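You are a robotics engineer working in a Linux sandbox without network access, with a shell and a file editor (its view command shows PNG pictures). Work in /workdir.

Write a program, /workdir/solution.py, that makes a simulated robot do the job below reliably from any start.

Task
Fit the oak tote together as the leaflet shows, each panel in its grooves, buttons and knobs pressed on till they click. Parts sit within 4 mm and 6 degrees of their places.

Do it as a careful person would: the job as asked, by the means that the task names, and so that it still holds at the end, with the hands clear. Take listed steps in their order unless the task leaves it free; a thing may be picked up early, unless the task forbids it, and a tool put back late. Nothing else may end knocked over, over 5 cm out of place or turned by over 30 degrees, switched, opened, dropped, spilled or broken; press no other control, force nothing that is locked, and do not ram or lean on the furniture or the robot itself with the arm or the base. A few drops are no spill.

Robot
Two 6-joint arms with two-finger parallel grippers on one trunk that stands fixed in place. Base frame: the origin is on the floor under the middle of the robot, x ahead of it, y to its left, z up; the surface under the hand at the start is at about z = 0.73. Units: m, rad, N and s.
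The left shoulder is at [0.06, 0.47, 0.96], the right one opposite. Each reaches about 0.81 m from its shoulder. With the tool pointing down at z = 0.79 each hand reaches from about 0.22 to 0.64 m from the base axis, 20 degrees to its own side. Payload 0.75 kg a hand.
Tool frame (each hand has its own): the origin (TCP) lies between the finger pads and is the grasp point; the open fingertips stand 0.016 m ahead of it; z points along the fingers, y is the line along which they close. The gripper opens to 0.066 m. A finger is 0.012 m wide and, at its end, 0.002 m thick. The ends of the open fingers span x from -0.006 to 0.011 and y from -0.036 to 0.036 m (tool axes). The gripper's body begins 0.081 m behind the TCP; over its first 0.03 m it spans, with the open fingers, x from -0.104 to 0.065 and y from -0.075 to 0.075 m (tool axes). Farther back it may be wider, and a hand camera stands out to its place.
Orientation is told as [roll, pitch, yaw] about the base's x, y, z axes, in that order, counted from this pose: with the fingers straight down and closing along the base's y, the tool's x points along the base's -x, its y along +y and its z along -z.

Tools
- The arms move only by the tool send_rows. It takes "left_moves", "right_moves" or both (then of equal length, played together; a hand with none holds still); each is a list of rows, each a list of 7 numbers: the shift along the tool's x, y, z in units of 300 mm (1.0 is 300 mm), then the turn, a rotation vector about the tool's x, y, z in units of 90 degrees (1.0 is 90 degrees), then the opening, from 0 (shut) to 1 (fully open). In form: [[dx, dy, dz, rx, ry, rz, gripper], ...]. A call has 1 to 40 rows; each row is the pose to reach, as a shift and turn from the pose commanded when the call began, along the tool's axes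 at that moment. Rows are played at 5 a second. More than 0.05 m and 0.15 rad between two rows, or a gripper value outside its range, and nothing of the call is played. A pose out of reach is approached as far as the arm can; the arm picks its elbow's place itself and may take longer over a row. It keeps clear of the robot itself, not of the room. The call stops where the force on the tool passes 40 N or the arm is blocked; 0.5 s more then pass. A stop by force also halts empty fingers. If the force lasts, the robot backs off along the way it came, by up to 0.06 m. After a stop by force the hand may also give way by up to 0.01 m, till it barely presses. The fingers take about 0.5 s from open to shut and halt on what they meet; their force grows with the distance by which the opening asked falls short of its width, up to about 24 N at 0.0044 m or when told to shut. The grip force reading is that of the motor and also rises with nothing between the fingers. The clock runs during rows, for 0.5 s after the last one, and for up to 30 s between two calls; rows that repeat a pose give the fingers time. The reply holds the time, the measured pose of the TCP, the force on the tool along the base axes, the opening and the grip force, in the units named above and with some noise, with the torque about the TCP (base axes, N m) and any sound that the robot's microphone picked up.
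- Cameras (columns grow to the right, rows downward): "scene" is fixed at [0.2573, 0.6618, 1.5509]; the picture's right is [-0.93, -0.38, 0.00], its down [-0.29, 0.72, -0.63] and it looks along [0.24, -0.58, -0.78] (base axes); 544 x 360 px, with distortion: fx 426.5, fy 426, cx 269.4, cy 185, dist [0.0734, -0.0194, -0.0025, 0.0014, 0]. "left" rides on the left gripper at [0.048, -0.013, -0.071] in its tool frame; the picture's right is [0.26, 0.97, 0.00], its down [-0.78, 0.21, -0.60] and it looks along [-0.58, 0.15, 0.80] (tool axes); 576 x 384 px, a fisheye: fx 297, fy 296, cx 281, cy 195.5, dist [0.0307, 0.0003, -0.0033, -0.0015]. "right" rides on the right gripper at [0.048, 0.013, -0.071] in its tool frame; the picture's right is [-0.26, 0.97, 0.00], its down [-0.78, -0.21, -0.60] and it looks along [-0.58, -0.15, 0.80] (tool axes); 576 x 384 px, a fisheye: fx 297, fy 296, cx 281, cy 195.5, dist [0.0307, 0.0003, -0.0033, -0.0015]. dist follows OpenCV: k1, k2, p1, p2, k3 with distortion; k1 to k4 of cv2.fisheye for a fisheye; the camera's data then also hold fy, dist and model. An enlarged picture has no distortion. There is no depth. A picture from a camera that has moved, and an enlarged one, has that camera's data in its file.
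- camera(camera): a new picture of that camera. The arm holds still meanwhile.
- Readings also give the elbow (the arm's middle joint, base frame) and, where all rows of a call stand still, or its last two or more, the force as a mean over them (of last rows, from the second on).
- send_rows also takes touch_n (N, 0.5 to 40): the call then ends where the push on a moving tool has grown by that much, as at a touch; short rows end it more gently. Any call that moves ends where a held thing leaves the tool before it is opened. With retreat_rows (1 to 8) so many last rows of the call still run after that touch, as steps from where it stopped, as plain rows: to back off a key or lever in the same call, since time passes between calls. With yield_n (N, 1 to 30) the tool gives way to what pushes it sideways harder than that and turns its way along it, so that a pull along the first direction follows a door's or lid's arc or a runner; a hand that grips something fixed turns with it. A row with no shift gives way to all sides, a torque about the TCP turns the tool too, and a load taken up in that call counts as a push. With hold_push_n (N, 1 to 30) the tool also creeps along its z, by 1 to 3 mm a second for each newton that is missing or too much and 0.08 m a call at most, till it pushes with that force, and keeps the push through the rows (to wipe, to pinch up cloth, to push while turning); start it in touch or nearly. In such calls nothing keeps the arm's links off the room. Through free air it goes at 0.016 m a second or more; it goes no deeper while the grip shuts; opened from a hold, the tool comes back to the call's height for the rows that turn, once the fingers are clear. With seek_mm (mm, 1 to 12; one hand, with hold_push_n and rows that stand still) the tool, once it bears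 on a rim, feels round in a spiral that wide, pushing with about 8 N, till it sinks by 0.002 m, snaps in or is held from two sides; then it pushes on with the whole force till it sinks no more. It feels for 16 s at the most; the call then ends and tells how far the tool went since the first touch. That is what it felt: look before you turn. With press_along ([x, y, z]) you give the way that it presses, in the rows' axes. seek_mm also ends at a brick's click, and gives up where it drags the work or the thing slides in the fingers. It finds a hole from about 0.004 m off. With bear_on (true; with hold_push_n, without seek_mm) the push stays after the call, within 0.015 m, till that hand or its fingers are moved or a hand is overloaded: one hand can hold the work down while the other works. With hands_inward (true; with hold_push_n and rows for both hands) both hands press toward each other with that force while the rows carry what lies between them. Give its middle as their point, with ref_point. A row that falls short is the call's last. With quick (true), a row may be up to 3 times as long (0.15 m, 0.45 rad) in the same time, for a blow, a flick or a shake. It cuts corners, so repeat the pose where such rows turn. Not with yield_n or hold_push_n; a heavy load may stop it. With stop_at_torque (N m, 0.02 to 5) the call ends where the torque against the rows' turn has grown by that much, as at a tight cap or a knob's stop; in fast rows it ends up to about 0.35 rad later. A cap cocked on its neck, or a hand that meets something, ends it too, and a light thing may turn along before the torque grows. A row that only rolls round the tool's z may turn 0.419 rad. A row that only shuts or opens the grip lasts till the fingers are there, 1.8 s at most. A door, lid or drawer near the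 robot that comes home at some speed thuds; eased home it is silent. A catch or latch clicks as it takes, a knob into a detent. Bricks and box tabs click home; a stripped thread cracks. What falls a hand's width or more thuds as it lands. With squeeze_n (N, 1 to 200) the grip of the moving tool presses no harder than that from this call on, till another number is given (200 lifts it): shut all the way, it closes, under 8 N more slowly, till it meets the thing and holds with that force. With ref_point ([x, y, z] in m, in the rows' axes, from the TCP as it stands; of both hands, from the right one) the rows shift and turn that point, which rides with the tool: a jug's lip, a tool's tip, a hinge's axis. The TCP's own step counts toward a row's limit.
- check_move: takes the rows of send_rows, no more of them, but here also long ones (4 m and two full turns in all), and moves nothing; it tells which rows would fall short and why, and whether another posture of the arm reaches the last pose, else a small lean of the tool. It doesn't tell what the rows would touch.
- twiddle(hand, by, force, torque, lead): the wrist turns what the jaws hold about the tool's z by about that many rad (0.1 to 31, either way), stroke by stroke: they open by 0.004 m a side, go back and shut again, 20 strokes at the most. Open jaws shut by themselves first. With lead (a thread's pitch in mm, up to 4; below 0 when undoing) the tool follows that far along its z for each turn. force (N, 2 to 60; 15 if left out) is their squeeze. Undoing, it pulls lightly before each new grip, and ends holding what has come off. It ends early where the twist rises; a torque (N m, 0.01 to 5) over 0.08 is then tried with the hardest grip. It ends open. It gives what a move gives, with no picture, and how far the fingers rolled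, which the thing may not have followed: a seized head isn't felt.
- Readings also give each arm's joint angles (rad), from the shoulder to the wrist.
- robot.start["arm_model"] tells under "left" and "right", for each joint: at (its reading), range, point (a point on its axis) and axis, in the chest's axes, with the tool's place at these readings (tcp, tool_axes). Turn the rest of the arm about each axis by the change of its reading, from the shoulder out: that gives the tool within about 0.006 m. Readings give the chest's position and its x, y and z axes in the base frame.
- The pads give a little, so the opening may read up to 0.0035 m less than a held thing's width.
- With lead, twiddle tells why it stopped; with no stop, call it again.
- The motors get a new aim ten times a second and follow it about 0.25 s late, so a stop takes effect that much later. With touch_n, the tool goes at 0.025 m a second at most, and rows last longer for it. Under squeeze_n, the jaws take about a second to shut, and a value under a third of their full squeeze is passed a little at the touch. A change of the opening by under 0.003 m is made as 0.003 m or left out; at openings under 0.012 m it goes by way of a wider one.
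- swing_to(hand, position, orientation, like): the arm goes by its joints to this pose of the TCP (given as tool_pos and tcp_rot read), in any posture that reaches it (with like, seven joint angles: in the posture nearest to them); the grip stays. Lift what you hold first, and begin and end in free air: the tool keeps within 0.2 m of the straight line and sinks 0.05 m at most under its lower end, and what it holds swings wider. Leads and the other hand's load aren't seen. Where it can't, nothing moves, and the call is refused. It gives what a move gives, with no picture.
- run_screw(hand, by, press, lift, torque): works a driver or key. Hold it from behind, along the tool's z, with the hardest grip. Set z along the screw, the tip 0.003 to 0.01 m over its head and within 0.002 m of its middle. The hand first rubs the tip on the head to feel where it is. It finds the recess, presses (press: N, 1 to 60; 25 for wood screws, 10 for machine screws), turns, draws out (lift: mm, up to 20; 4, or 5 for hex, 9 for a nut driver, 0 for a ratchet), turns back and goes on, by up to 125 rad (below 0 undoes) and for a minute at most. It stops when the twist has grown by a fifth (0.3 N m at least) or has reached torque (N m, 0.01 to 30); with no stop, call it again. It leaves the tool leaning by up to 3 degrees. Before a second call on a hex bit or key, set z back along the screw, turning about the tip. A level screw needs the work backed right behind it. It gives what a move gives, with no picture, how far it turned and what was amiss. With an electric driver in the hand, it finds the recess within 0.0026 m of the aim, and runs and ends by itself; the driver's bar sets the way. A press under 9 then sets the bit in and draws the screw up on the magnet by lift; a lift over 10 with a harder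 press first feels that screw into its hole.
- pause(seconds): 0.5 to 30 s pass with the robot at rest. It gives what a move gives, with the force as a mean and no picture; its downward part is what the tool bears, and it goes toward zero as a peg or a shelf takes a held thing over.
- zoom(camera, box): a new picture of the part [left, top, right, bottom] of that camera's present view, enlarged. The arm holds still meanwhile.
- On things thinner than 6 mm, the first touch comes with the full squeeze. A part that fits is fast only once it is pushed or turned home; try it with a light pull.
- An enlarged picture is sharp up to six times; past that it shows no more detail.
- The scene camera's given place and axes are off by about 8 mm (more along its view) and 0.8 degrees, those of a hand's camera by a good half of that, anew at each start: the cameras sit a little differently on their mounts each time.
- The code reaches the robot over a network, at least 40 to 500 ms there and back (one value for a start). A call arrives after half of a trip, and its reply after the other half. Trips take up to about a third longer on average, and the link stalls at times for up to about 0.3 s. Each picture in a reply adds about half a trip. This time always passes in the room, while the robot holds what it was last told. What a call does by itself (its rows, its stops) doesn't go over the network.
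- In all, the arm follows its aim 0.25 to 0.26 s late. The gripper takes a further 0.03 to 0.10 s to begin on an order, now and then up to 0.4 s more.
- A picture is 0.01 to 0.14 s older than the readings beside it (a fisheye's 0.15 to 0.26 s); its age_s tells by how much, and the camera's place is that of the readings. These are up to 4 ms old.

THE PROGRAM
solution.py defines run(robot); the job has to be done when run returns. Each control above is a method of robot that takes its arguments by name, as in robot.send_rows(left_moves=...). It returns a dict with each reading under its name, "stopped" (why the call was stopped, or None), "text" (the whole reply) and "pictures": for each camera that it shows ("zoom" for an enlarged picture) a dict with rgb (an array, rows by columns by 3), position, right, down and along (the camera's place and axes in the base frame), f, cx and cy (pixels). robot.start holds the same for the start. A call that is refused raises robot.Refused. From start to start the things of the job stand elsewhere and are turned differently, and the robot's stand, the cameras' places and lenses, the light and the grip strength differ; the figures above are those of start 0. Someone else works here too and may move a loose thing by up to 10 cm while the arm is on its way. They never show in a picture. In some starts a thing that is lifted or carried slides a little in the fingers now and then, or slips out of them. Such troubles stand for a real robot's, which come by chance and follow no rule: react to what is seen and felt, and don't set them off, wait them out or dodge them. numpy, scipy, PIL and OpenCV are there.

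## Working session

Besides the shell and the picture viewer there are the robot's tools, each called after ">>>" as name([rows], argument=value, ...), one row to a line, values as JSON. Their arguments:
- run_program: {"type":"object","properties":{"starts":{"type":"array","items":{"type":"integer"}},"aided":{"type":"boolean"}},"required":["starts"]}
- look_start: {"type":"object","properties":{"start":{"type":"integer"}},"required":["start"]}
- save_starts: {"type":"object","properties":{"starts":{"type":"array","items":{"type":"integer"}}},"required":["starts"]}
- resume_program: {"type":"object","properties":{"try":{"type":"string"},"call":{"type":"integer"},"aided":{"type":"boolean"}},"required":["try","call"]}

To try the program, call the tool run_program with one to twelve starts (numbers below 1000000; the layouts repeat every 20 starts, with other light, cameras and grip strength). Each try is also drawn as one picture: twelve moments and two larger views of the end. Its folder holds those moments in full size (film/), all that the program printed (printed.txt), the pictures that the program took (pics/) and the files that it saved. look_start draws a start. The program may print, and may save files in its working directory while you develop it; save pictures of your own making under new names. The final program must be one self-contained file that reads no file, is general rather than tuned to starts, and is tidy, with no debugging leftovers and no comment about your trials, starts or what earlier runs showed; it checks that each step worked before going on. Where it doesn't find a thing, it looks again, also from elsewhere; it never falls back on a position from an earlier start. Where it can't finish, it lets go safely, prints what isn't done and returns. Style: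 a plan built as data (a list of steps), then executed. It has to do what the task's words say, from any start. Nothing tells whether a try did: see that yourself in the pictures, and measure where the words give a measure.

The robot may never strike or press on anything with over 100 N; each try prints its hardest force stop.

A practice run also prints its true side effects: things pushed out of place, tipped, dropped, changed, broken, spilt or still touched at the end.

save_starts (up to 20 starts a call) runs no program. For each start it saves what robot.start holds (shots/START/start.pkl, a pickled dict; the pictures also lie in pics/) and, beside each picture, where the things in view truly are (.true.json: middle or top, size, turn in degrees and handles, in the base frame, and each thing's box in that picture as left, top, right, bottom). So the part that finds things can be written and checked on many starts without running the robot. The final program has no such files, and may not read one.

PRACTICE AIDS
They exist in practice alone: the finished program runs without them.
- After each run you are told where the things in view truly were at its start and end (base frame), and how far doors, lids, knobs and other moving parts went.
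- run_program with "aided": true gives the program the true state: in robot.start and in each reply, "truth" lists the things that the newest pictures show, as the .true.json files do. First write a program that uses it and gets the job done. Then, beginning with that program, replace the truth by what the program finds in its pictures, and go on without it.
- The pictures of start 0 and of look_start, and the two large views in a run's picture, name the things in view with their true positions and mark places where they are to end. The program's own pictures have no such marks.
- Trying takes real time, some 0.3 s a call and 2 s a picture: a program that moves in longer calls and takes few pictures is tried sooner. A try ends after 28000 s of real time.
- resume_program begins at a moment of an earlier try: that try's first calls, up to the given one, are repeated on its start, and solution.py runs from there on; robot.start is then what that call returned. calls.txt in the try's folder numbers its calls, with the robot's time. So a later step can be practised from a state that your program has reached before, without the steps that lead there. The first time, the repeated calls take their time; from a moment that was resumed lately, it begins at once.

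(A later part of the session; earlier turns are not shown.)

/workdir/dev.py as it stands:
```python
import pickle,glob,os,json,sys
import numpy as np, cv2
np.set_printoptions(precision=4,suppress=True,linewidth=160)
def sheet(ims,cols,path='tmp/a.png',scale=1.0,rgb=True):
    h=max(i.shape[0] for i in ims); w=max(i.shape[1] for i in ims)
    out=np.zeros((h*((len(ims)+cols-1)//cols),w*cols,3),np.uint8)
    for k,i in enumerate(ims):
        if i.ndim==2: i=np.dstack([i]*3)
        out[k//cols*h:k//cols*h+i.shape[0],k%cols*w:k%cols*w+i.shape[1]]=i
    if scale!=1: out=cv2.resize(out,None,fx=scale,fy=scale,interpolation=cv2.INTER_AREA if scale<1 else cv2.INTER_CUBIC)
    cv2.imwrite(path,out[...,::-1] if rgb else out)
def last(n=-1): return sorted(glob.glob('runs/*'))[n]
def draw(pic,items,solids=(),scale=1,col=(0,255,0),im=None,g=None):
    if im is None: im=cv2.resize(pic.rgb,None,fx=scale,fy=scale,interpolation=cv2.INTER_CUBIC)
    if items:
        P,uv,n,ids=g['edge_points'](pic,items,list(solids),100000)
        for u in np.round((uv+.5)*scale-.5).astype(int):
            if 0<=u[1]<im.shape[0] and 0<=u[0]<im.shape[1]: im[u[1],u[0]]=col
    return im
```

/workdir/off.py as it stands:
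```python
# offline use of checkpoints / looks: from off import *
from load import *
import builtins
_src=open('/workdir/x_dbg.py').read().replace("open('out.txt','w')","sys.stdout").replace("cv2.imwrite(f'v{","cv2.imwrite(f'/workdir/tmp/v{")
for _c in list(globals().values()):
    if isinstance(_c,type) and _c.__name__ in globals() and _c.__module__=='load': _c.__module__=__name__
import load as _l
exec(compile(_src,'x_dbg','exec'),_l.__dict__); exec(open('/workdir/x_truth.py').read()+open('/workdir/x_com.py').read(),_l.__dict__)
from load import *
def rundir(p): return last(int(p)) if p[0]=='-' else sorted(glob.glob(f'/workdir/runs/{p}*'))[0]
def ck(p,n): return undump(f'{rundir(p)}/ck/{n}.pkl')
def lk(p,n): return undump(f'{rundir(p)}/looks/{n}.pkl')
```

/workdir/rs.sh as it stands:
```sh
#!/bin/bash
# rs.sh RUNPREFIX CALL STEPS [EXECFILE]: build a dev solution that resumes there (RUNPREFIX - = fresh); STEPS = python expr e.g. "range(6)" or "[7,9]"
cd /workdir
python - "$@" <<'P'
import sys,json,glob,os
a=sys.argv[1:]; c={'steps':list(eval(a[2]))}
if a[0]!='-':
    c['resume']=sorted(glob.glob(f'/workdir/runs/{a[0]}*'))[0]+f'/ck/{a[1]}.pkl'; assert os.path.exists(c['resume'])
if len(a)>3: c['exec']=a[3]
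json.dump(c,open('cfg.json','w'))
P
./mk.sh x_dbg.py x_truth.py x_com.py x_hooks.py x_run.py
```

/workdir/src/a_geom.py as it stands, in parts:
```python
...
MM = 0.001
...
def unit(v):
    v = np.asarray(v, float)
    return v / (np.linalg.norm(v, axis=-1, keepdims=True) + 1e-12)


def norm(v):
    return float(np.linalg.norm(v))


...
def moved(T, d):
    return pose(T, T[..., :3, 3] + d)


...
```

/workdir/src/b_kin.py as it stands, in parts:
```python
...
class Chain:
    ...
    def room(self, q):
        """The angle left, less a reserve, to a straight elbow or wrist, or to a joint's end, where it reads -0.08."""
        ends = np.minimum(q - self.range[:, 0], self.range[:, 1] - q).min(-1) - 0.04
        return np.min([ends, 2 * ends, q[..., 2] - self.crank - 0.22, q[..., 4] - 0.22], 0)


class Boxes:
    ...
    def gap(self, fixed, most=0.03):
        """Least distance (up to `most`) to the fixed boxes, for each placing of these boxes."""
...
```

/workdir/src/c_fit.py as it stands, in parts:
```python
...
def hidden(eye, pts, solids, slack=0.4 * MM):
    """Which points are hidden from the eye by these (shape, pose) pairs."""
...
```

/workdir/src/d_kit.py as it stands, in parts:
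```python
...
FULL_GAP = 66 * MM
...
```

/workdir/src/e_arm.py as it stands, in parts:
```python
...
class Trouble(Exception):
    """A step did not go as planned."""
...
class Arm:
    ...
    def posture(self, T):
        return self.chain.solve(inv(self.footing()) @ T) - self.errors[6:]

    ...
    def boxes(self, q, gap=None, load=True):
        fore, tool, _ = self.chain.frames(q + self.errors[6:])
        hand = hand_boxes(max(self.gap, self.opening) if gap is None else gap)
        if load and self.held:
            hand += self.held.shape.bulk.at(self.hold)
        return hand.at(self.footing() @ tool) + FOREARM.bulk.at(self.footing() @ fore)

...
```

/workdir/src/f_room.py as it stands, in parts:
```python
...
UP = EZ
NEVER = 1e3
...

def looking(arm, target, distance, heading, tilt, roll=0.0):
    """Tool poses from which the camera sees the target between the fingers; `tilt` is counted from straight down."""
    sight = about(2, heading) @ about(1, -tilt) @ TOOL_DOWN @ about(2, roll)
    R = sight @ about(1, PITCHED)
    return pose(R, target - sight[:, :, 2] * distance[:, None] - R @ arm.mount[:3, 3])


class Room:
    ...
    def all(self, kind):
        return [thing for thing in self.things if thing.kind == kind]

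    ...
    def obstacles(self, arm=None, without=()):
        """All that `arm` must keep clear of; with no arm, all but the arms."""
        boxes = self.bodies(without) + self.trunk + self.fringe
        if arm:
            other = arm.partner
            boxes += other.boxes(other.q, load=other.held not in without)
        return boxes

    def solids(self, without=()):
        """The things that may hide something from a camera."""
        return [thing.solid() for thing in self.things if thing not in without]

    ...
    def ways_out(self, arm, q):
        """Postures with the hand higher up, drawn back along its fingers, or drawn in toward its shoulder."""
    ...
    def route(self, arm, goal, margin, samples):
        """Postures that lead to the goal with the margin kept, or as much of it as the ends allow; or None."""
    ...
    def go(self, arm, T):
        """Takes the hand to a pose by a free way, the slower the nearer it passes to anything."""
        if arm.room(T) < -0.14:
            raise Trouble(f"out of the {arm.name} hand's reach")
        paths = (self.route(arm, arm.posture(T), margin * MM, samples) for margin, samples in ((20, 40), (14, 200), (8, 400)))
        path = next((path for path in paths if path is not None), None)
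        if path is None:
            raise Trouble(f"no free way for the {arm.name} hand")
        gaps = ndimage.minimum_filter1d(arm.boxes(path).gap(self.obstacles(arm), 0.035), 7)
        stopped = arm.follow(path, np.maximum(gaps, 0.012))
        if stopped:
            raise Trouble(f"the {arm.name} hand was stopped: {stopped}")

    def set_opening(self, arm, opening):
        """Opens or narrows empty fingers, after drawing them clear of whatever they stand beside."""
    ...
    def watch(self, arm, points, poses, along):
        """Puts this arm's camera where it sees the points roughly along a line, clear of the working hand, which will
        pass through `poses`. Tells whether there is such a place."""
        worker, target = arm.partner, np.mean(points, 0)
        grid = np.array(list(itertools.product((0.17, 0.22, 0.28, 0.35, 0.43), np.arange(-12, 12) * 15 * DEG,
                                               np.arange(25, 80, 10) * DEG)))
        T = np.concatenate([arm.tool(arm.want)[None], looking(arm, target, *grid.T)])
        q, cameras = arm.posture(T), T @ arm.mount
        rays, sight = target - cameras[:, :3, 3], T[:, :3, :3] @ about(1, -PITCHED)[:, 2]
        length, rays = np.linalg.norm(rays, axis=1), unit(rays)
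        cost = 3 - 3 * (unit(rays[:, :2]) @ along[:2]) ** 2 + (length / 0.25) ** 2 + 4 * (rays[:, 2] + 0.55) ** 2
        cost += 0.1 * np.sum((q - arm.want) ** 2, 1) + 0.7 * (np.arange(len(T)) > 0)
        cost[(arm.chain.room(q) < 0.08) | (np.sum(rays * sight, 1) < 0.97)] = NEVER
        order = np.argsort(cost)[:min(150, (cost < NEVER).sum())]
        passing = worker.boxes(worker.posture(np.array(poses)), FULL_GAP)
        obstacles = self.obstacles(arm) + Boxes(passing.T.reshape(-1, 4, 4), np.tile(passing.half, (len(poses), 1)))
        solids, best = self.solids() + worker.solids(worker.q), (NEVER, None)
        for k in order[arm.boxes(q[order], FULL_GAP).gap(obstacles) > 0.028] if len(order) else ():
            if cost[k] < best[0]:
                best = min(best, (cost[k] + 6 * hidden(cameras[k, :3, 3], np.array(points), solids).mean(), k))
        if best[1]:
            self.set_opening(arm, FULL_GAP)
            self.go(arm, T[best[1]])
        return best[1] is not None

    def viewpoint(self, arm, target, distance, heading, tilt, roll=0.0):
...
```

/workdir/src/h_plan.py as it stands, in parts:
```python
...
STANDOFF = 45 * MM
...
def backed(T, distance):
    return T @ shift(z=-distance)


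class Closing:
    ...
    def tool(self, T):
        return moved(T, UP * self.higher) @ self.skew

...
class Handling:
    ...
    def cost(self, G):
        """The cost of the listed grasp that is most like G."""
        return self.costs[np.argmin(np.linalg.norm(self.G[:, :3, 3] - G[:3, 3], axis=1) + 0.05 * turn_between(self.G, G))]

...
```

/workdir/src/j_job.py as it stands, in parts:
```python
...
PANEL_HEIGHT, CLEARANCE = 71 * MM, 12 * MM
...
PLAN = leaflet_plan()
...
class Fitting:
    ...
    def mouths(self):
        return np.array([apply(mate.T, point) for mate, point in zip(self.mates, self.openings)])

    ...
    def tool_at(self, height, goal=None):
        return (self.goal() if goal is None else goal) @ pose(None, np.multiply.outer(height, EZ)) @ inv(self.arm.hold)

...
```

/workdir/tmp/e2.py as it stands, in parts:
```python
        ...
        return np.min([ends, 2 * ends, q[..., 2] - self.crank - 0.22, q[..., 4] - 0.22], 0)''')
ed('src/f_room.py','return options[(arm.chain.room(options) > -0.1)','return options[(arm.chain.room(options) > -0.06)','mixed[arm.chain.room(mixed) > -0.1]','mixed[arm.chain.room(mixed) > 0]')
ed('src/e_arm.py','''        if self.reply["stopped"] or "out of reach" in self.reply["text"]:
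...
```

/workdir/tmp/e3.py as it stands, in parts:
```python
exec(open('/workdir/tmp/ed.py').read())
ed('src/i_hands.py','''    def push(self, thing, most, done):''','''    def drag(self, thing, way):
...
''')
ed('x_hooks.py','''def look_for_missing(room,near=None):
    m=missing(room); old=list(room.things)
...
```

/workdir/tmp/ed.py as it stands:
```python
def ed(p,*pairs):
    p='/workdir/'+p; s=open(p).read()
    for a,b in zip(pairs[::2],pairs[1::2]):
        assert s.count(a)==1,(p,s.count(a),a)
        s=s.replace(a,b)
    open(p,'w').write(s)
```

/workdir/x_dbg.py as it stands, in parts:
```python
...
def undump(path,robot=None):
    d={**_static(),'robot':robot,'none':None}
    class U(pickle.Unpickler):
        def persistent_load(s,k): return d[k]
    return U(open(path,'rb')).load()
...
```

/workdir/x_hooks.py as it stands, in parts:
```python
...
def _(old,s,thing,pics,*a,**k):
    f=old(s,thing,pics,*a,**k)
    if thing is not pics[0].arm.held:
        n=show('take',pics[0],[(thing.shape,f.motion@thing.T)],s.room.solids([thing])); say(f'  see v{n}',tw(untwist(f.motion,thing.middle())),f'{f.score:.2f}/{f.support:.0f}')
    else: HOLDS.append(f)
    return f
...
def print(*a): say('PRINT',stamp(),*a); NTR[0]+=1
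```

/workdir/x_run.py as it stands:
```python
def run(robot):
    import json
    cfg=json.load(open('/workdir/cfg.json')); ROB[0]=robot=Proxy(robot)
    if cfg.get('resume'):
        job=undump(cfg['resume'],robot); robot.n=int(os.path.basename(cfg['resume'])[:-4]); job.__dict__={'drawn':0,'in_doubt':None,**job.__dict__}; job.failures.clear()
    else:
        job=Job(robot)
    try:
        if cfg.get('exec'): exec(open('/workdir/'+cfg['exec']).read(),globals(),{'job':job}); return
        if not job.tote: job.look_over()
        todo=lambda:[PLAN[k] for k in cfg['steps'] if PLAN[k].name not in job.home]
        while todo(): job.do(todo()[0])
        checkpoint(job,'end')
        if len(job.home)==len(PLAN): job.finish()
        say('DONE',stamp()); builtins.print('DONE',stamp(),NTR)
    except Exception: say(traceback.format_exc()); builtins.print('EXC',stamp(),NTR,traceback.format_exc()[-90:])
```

```bash
cd /workdir && grep -n -B12 -A16 "held thing left" runs/030_start47/out.txt | grep -v CHECKPOINT | tr -s ' ' | cut -c1-220 | head -44; echo; grep -B6 -A3 "did not get hold" runs/030_start45/out.txt | tr -s ' '| cut -c1-220; echo; grep -B6 -A3 "no free way" runs/030_start42/out.txt | tr -s ' '| cut -c1-220
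```

```text
64-[194 t456 cpu69] measure [ 0.4 0.1 0.6 -0. 0.1 -0.3] 0.54 v[35, 36] 
65-STEP 3 far right post [194 t456 cpu69]
67-[202 t478 cpu72] sight corner post [ 1.1 -0.7 -1.2] 1deg tilt 90 0.48 v[37, 38, 39]
69-[202 t478 cpu72] pick left corner post [709. 261. 742.] p[ 0. 0. 14.] az0 t140 ^ room 0.08
70- see v40 [-0.1 -0.4 0.2 -0.5 0.1 -0.1] 0.44/30
71- shut [ 0.1 0. 0.8 -0.1 0. -0.1] F[-10.6, 5.7, 5.8] gap 45.0
72- hold v41 own [-0.2 -0.4 -0.6 0.4 0.1 0.3] 0.47/15 0.47/15 gap 25.1
74-[210 t494 cpu74] hand over from left p[ 0. 0. 35.] az-90 t25 at [296. -73. 920.]
75: !! call 211 stopped in row 6 (left hand): the held thing left the tool; the commanded pose is now the measured one ['stopped in row 6 (left hand): the held thing left the tool; the commanded pose is now the measured 
76:PRINT [211 t498 cpu74] far right post: the left hand was stopped: stopped in row 6 (left hand): the held thing left the tool; the commanded pose is now the measured one
78-PRINT [211 t498 cpu74] far right post: the corner post is not between the fingers
80-[220 t516 cpu79] searched {'corner post': 1} found [('corner post', array([704., 220., 749.]), 99)]
81-[226 t534 cpu81] sight corner post [ 0.1 -0.4 -0.5] 0deg tilt 99 0.49 v[42, 43, 44]
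83-[226 t534 cpu82] pick left corner post [672. 215. 754.] p[ 0. 0. 14.] az0 t140 ^ room 0.07
84- see v45 [-1.1 -0.5 0.6 -0.4 -0. -0. ] 0.41/25
85- shut [ 0.9 0.5 0.9 -0.1 0. 0.1] F[-13.9, 9.2, 4.2] gap 45.0
86- hold v46 own [-0.7 -0.2 0. 0.3 -0.1 0.3] 0.41/12 0.42/12 gap 25.1
88-[234 t550 cpu84] hand over from left p[ 0. 0. 35.] az-90 t35 at [296. -73. 919.]
89- hold v47 own [-0. 0. 0.4 0.1 0.3 0.1] 0.40/11 0.42/12 gap 25.1
90- see v48 [-0.4 -0.9 0.9 -0. -0.5 0.6] 0.43/32
91- shut [ 0.2 -0.2 0.5 -0. -0.1 0. ] F[1.6, 0.1, 4.2] gap 45.0
92- let go at [293.9 -74.1 921.4] [80.8 49.8] F[-0.8, 10.0, 3.4] gap 25.1

STEP 3 far right post [272 t587 cpu78]
[272 t587 cpu78] CHECKPOINT far right post
[280 t609 cpu80] sight corner post [-0.2 0.1 0.3] 0deg tilt 0 0.48 v[61, 62, 63]
[280 t609 cpu80] CHECKPOINT far right post
[280 t609 cpu81] pick left corner post [583. 296. 756.] p[ 0. 0. 55.] az180 t25 room 0.39
 see v64 [-0. 0.1 -0.1 -0. -0. -0.1] 0.44/35
PRINT [289 t630 cpu81] far right post: the left hand did not get hold of the corner post
[289 t630 cpu81] CHECKPOINT far right post
[297 t649 cpu82] sight corner post [ 0.2 -0.1 -0.2] 0deg tilt 0 0.51 v[65, 66, 67]
[297 t649 cpu82] CHECKPOINT far right post

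[739 t1450 cpu199] pick left button [304. 132. 740.] p[ 0. 0. 12.] az0 t0 room 0.49
 see v199 [ 0.7 -0.4 1.4 0.2 0.4 -0.4] 0.81/19
 shut [ 0.4 0.5 -0.7 -0.1 -0.1 -0.1] F[-1.3, 2.0, 2.6] gap 50.7
 hold v200 own [-0.8 -0.1 -1.5 0.1 -0.2 -0.1] 0.73/12 0.75/13 gap 30.8
[748 t1470 cpu200] CHECKPOINT near left button
[748 t1470 cpu201] fit left p[ 1. 1. 10.] az8 t0 drop 0 room 0.26
PRINT [750 t1479 cpu205] near left button: no free way for the right hand
[750 t1479 cpu205] CHECKPOINT near left button
 hold v201 own [-0. 0. 0.3 -0.1 -0.9 0.1] 0.73/12 0.74/12 gap 30.8
 see v202 [ 0.7 1.1 -2.3 -0.2 0. 0.1] 0.80/12
```

```bash
cd /workdir && sed -n '281,291p' runs/030_start45/calls.txt | cut -c1-260; cat x_com.py | head -60; cat src/g_find.py | sed -n 1,100p
```

```text
281 611.4 s send_rows
282 618.5 s send_rows
283 618.8 s zoom
284 621.3 s send_rows
285 623.4 s send_rows
286 624.6 s send_rows
287 626.0 s send_rows
288 627.4 s send_rows
289 629.9 s send_rows
290 633.0 s send_rows
291 634.5 s send_rows
SHIFT={**{i:(0,0,0) for i in(0,1,9,11,13,14,15)},**{i:(0,-.1,0) for i in(2,8,10)},16:(0,-.15,0),3:(0,-.2,0),18:(0,-.2,0),**{i:(.05,-.05,0) for i in(4,5,6,7,12)},17:(.05,.05,0),19:(.05,-.1,0)}
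def report(job,n=None):
    n=START%20 if n is None else n; d=SHIFT[n]; W=shift(.48+d[0],.01+d[1],.7587)@inv(job.room.all('base')[0].T); out=[]
    for t in job.room.things:
        if t.kind in KIT and t.kind!='panel':
            p=apply(W,t.middle()); e=min([norm(p-x[1:4]) for x in TRUTH[n] if x[0]==t.kind],default=1); tilt=math.acos(np.clip(t.T[2,2],-1,1))/DEG
            out.append(t.kind[:3]+(f':e{e*1e3:.0f}' if e<.014 else ':'+','.join(f'{x*1e3:.0f}' for x in p))+(f't{tilt:.0f}' if tilt>7 else ''))
    say('found',*out)


# --------------------------------------------------------------------------------------
# Finding the base board, and calibrating the arms on it
# --------------------------------------------------------------------------------------
def board_guesses(pic, least):
    """Places of the base board that fit at least so many of its six holes to dark spots in a picture."""
    z = TABLE + MAT + BOARD
    xy = np.stack(np.meshgrid(np.arange(0.2, 0.85, 1.5 * MM), np.arange(-0.6, 0.6, 1.5 * MM), indexing="ij"), -1)
    uv = pic.project(np.dstack([xy, np.full(xy.shape[:2], z)]))
    light = sample(pic.tone()[..., 0], uv)
    dark = cv2.blur(cv2.morphologyEx(light, cv2.MORPH_BLACKHAT, np.ones((13, 13), np.uint8)), (7, 7))
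    peaks = (dark == cv2.dilate(dark, np.ones((15, 15), np.uint8))) & (dark > 0.25) & pic.inside(uv, 4)
    spots = (xy[peaks] @ (1, 1j))[np.argsort(-dark[peaks])[:40]]
    holes = np.array(HOLES) @ (1, 1j)
    guesses = []
    for a, b in itertools.permutations(spots, 2):
        if abs(abs(b - a) / PITCH - 1) < 0.1:
            for i, j in ((0, 1), (0, 3), (1, 4), (1, 2)):
                turn = (b - a) / (holes[j] - holes[i])
                centre = a - holes[i] * turn
                misses = np.abs((centre + holes * turn)[:, None] - spots).min(1)
                guesses.append((np.maximum(1 - (misses / (12 * MM)) ** 2, 0).sum(), centre, turn))
    kept = []
    for votes, centre, turn in sorted(guesses, key=lambda g: -g[0]):
        if votes > least - 0.7 and len(kept) < 3 and all(abs(centre - T[:2, 3] @ (1, 1j)) > 0.03 for T in kept):
            kept.append(upright((centre.real, centre.imag, z), wrap(np.angle(turn), math.pi)))
    return kept


def sight_board(pic, known):
    """The fit of the base board in a picture from an uncalibrated camera, and its pose there."""
    guesses = [T for T in board_guesses(pic, 4 if known else 5) if not known or norm((T - known.T)[:2, 3]) < PITCH / 2]
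    fits = [(Fit([pic], [(SHAPES["base"], T)], [], T[:3, 3], spread((5, 5, 12), (2.5, 2.5, 2)), 200), T) for T in guesses]
    found, T = max(fits, key=lambda f: f[0].support, default=(None, None))
    return (found, found.motion @ T) if found and found.score > 0.45 and found.support > 18 else (None, None)


def look_at(room, arm, target, distance, swing, tilt, reach, roll=0):
    """A picture of all within `reach` of the target; `swing` is counted from the arm's own bearing on it."""
    bearing = math.atan2(*(target - arm.chain.shoulder)[1::-1])
    T = room.viewpoint(arm, target, distance, bearing + swing * arm.side * DEG, tilt * DEG, roll * arm.side * DEG)
    if T is None:
        return None
    room.set_opening(arm, FULL_GAP)
    room.make_way(arm, [T])
    room.go(arm, T)
    pic = arm.picture(target, reach)
    pic.screens += [(one.held.shape, inv(pic.T) @ one.held.T) for one in room.arms if one.held]
    return pic


def calibrate(room):
    """Sights the base board from several postures of each arm. Gives the calibration and the pictures."""
    calibration, base, pics, target = Calibration(room.arms), None, [], np.array([0.48, -0.06, TABLE])
    elsewhere = itertools.cycle((0.15, -0.27, -0.06))
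    for arm in room.arms:
        room.park(arm.partner)
        seen = 0
        for distance, swing, tilt, roll in SIGHTINGS * 3:
            reach = 0.23 if base else 0.3
            pic = look_at(room, arm, target, distance, swing, tilt, reach, roll) if seen < len(SIGHTINGS) else None
            if pic is None:
                continue
            if not any(one.arm is arm for one in pics):
                arm.find_mount([pic, arm.picture(arm.tool()[:3, 3], 0.055)])
            pics.append(pic)
            found, T = sight_board(pic, base)
            if found:
                base = base or Thing("base", upright(T[:3, 3], yaw_of(T)))
                calibration.add(pic, base, found, T)
                calibration.solve()
                seen += 1
            if base:
                target = base.T[:3, 3]
            else:
                target = (board_guesses(pic, 4) + [shift(0.48, next(elsewhere), TABLE)])[0][:3, 3]
        if seen < 3:
            raise Trouble(f"the {arm.name} camera does not find the base board")
    for pic in pics:
        pic.arm.correct(pic)
    return calibration, pics


def look_round(room, base, turned=0):
    """Pictures of the table on both sides of the base board, each place from several sides."""
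    pics = []
    for arm in room.arms[::-1]:
        for x, y, swings in SURVEY:
            target = np.array([*(base.T[:2, 3] + (x, y * arm.side)), TABLE + 0.03])
            pics += [look_at(room, arm, target, 0.35, swing + turned, 28, 0.23) for swing in swings]
        room.park(arm)
    return [pic for pic in pics if pic]


SIGHTINGS = [(0.36, 20, 20, 0), (0.33, 50, 25, 25), (0.3, -30, 35, -20), (0.3, 5, 45, 30), (0.3, 40, 45, -35)]
SURVEY = [(-0.13, 0.1, (60, -60)), (0.1, 0.17, (-40, 40)), (0.1, 0.35, (45, -45)), (-0.12, 0.34, (-75, 0, 75))]
```

```bash
cd /workdir && export OMP_NUM_THREADS=1 OPENBLAS_NUM_THREADS=1 && python - <<'E'
exec(open('/workdir/tmp/ed.py').read())
ed('x_hooks.py',"""    if thing is not pics[0].arm.held:
""","""    if sys._getframe(2).f_code.co_name in('take','push'):
""")
E
cat > tmp/w.py <<'E'
import sys; sys.path.insert(0,'/workdir')
from off import *
np.set_printoptions(precision=2,suppress=True)
job=undump('runs/030_start42/ck/750.pkl'); room=job.room
L,R=room.arms
print(L.tool()[:3,3],R.tool()[:3,3],R.q,R.want, R.boxes(R.want).gap(room.obstacles(R)), R.gap,R.opening)
class Stop(Exception): pass
def go(s,arm,T):
    q=arm.posture(T); print('go',T[:3,3],q,arm.boxes(q).gap(s.obstacles(arm)),arm.room(T))
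    for m,n in ((20,40),(14,200),(8,400),(8,800)):
        p=s.route(arm,q,m*MM,n); print(m,n,None if p is None else len(p))
    w=s.ways_out(arm,arm.want); print(len(w), arm.boxes(w).gap(s.obstacles(arm))*1e3)
    w=s.ways_out(arm,q); print(len(w), arm.boxes(w).gap(s.obstacles(arm))*1e3)
    raise Stop
Room.go=go; Room.set_opening=lambda *a:None
step=PLAN[14]; f=Fitting(job,step,L,np.eye(4),0); arm=L
higher = f.tool_at(step.rise + CLEARANCE + np.array([20, 10, 0]) * MM)
poses = [higher[np.argmax(np.minimum(arm.room(higher), 0.05))], *f.tool_at(np.linspace(step.rise, f.drop, 4))]
poses.append(backed(poses[-1], STANDOFF)); mouths=f.mouths()
across = unit(np.cross(UP, mouths.mean(0) - (arm.tool() @ arm.mount)[:3, 3]))
try: room.watch(R, np.vstack([mouths + UP * MM, mouths + UP * 8 * MM]), poses, across)
except Stop: pass
E
python tmp/w.py; grep -n "def hook" -A8 off.py x_dbg.py dev.py | head -30
```

```text
[0.42 0.02 0.89] [ 0.54 -0.21  0.91] [0.48 0.73 0.96 0.05 1.42 1.3 ] [0.48 0.74 0.97 0.05 1.41 1.29] 0.03 0.0657 0.066
go [0.3  0.05 0.91] [ 1.43  0.92  0.94 -0.99  1.54  1.89] 0.03 0.26023584136583405
20 40 None
14 200 None
8 400 None
8 800 113
20 [30. 30. 30. 30. 30. 30. 30. 30. 30. 30. 30. 30. 30. 30. 30. 30. 30. 30. 30. 30.]
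24 [30.   30.   30.   30.   30.   30.   30.   30.   30.   30.   30.   28.27 30.   30.   30.   30.   11.13 15.47 30.   30.   30.   -0.45 30.   30.  ]
x_dbg.py:45:def hook(cls,name):
x_dbg.py-46-    def deco(f):
x_dbg.py-47-        old=getattr(cls,name); setattr(cls,name,lambda *a,**k:f(old,*a,**k))
x_dbg.py-48-    return deco
x_dbg.py-49-ROB=[None]
x_dbg.py-50-def stamp(): return f'[{ROB[0].n} t{ROB[0].t:.0f} cpu{time.process_time():.0f}]'
x_dbg.py-51-def checkpoint(job,tag):
x_dbg.py-52-    os.makedirs('ck',exist_ok=True); dump(job,f'ck/{ROB[0].n}.pkl'); say(stamp(),'CHECKPOINT',tag)
```

```bash
cd /workdir && export OMP_NUM_THREADS=1 OPENBLAS_NUM_THREADS=1 && python - <<'E'
exec(open('/workdir/tmp/ed.py').read())
ed('src/f_room.py',
'''        solids, best = self.solids() + worker.solids(worker.q), (NEVER, None)
        for k in order[arm.boxes(q[order], FULL_GAP).gap(obstacles) > 0.028] if len(order) else ():
            if cost[k] < best[0]:
                best = min(best, (cost[k] + 6 * hidden(cameras[k, :3, 3], np.array(points), solids).mean(), k))
        if best[1]:
            self.set_opening(arm, FULL_GAP)
            self.go(arm, T[best[1]])
        return best[1] is not None
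''',
'''        solids, barred = self.solids() + worker.solids(worker.q), []
        free = order[arm.boxes(q[order], FULL_GAP).gap(obstacles) > 0.028] if len(order) else ()
        for k in sorted(free, key=lambda k: cost[k] + 6 * hidden(cameras[k, :3, 3], np.array(points), solids).mean()):
            if len(barred) < 3 and all(norm(q[k] - q[j]) > 0.5 for j in barred):
                try:
                    if k:
                        self.set_opening(arm, FULL_GAP)
                        self.go(arm, T[k])
                    return True
                except NoWay:
                    barred.append(k)
        return False
''',
'''            raise Trouble(f"no free way for the {arm.name} hand")''','''            raise NoWay(f"no free way for the {arm.name} hand")''',
'''def looking(arm,''','''class NoWay(Trouble):
    """No free way to a pose was found, and the hand has not moved."""


def looking(arm,''')
E
(python t_dry.py 10 > tmp/dry_a.txt 2>&1 &) ; python t_dry.py 2 > tmp/dry_b.txt 2>&1; sleep 30; cat tmp/dry_a.txt tmp/dry_b.txt | cut -c1-700; ./rs.sh 030_start40 $(ls runs/030_start40/ck | sort -n | tail -1 | cut -d. -f1) "range(9)"; cat cfg.json
```

```text
2 86s 6: R(28,0)t65 PASS(0,16)t55 > drop24 room0.07 | 8: R(0,0)t0 > drop52 | 15: R(0,12)t30 skew[ 0. 18.]^ >
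06:17:09
{"steps": [0, 1, 2, 3, 4, 5, 6, 7, 8], "resume": "/workdir/runs/030_start40/ck/481.pkl"}
```

>>> resume_program(try="030_start40", call=481)

```text
start 40: the program ran to its end; ended at 1257 s after 59 calls; force stops 0; side effects: none; picture: runs/031_start40/film.png
truly, at the start (base frame, m): corner post middle [0.591, 0.397, 0.787], turned -169.0 degrees; corner post middle [0.593, 0.229, 0.787], turned 108.0 degrees; corner post middle [0.356, 0.16, 0.787], turned -177.0 degrees; corner post middle [0.533, 0.177, 0.787], turned -68.0 degrees; tall post middle [0.52, 0.225, 0.835], turned -90.0 degrees; tall post middle [0.52, 0.291, 0.835], turned -90.0 degrees; ply panel middle [0.335, -0.23, 0.778], turned -90.0 degrees; ply panel middle [0.381, -0.23, 0.778], turned -90.0 degrees; ply panel middle [0.427, -0.23, 0.778], turned -90.0 degrees; ply panel middle [0.473, -0.23, 0.778], turned -90.0 degrees; ply panel middle [0.519, -0.23, 0.778], turned -90.0 degrees; ply panel middle [0.565, -0.23, 0.778], turned -90.0 degrees; carrying bar middle [0.307, -0.034, 0.749], turned 59.0 degrees; red button middle [0.274, 0.323, 0.746], turned -153.0 degrees; red button middle [0.631, 0.167, 0.748], turned -100.0 degrees; red button middle [0.379, 0.342, 0.748], turned -111.0 degrees
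truly, at the end (base frame, m): corner post middle [0.423, 0.126, 0.791], turned -90.0 degrees; corner post middle [0.423, -0.106, 0.791], turned 0.0 degrees; corner post middle [0.538, 0.126, 0.791], turned 179.0 degrees; corner post middle [0.539, -0.106, 0.791], turned 89.0 degrees; tall post middle [0.423, 0.009, 0.835], turned -90.0 degrees; tall post middle [0.539, 0.01, 0.835], turned -93.0 degrees; ply panel middle [0.423, 0.067, 0.794], turned -90.0 degrees; ply panel middle [0.539, -0.048, 0.794], turned -89.0 degrees; ply panel middle [0.539, 0.068, 0.794], turned -90.0 degrees; ply panel middle [0.473, -0.23, 0.778], turned -90.0 degrees; ply panel middle [0.519, -0.23, 0.778], turned -90.0 degrees; ply panel middle [0.565, -0.23, 0.778], turned -90.0 degrees; carrying bar middle [0.307, -0.034, 0.749], turned 59.0 degrees; red button middle [0.273, 0.323, 0.745], turned -153.0 degrees; red button middle [0.631, 0.167, 0.748], turned -100.0 degrees; red button middle [0.379, 0.342, 0.748], turned -111.0 degrees
DONE [540 t1256 cpu38] [0]
```

```bash
cd /workdir; cat tmp/dry_a.txt | cut -c1-600; ls -d runs/031*; grep -v CHECKPOINT runs/031*/out.txt | tr -s ' ' | cut -c1-200 | head -40
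```

```text
10 118s 3: L(0,35)t45 REST[295  32 755] R(0,35)t25 > | 4: L(0,55)t55 REST[295  32 755] L(0,35)t25 > | 5: L(0,14)t128 skew[12. 18.]^ room0.03 PASS(0,35)t25 > | 6: R(28,0)t65 PASS(0,16)t55 > drop24 room0.08 | 8: R(0,0)t0 > drop52 | 13: L(0,12)t0 REST[295  32 739] R(0,12)t0 > | 15: L(0,12)t10^ REST[295  32 739] R(0,12)t0 >
runs/031_start40
STEP 8 near left panel [481 t0 cpu1]
[481 t0 cpu6] pick right panel [ 335. -229. 780.] p[28. 0. 0.] az180 t45 room 0.52
 see v1 [-0.1 2. -0.8 0.8 0.3 0. ] 0.55/19
 shut [ 0.2 -0.4 0.2 0.2 -0.1 -0.3] F[-4.4, -2.9, 4.6] gap 25.6
 hold v2 own SLIP [ 7.8 -1. 12. -0.6 -2.4 -0.7] 0.55/9 0.56/12 gap 4.8
 hold v3 side SLIP [ 0.8 -0.6 -4.2 -0.2 -0.2 -0.3] 0.47/8 0.64/14 gap 4.8
[491 t1132 cpu21] hand over from right p[ 0. 0. 16.] az0 t25 at [375. -88. 904.]
 hold v4 own SLIP [ 6. -0.9 16.4 -0.4 -0.1 -0.8] 0.47/7 0.52/10 gap 4.8
 hold v5 side [-1.1 0.9 0.2 -0.6 0.6 -0.4] 0.68/9 0.69/10 gap 4.8
 see v6 [ 2. -0.9 -0.3 -0.5 -1.1 -0.8] 0.46/16
 shut [ 0.2 -0.4 1. -0. -0. -0.3] F[-3.0, 9.4, 1.7] gap 24.4
 let go at [377.2 -88.9 904.7] [ -2.5 -25.7] F[-9.1, -6.3, -0.8] gap 4.8
 hold v7 own [ 0.1 0.4 -0.9 0.4 1.1 -0.3] 0.51/9 0.51/9 gap 4.8
[506 t1188 cpu30] fit left p[-0. -1. 16.] az-90 t26 drop 0 room 0.53
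 hold v0 both [-0.2 -0.4 -2.1 -0.2 -0.2 0.1] 0.54/15 0.51/14 gap 4.8
 look v[8, 9] miss [ 2.9 0.2 30.1] [ 2.7 0.9 98.9] rot [ 0. -0.2 0.3] sc [56 63 64 77] tote [ 0.7 -0.7 0.3] F[9.0, -7.4, -1.5] gap 4.8
 look v[10, 11] miss [ 0.5 -2.2 9.5] [ 0.2 -1.8 78.3] rot [-0. -0.2 0.3] sc [57 62 67 63] tote [-0.2 0.5 0.3] F[1.3, -1.1, 3.2] gap 4.8
 edged 2 [-0.3 -0.4 3.8] [-0.6 -0.6 72.2] [ 0.4 -0.3 3.8 -0. 0. -0.1] F[-5.7, 4.1, -4.1] gap 4.8
 plunged 1 [ 0.3 0.3 -5.8] [ 0. -0.1 63.8] F[-6.6, 4.9, -1.4] gap 4.8
 look v[12, 13] miss [ 0.7 -0.5 -6.9] [ 0.8 -0.9 63.4] rot [ 0.3 -1. -0.3] sc [57 66 65 65] tote [ 0.1 -0.3 0.5] F[-6.6, 4.9, -1.4] gap 4.8
 look v[14, 15] miss [ -0.5 -0.4 -59.6] [-0.2 -1.3 8.5] rot [-0.2 0.1 -0.6] sc [53 58 60 60] tote [-0.5 -0. 0.5] F[1.0, 0.1, 4.1] gap 4.8
 edged 5 [ -1.2 -0.2 -65.9] [-0.9 -0.5 2.5] [ 0.5 -0.9 2.5 0.1 -0.1 -0.3] F[-1.2, 1.1, -5.1] gap 4.8
 plunged 1 [ 0.4 1.5 -74.6] [ 0.7 1. -5.3] F[-4.4, 2.5, 0.5] gap 4.8
 look v[16, 17] miss [ 0.1 0.5 -74.6] [ 0.2 0.2 -6.1] rot [ 0.4 -0.1 -0.3] sc [51 59 58 56] tote [ 0.2 -0.6 0.4] F[-4.4, 2.5, 0.5] gap 4.8
 seated 3 [-2.7 -0.2 3.7] [-2.5 -0.6 2.4] F[-1.3, 1.4, 10.5] gap 4.8
 let go at [422.4 65.9 798.9] [-0.7 -0.3] F[-1.3, 1.4, 10.5] gap 4.8
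[540 t1256 cpu38] measure [-1.7 -0.3 0.4 -0.8 0.2 -0.2] 0.62 v[18, 19] 
DONE [540 t1256 cpu38]
```

```bash
cd /workdir && ./rs.sh - 0 "range(19)"
```

```text
06:29:15
```

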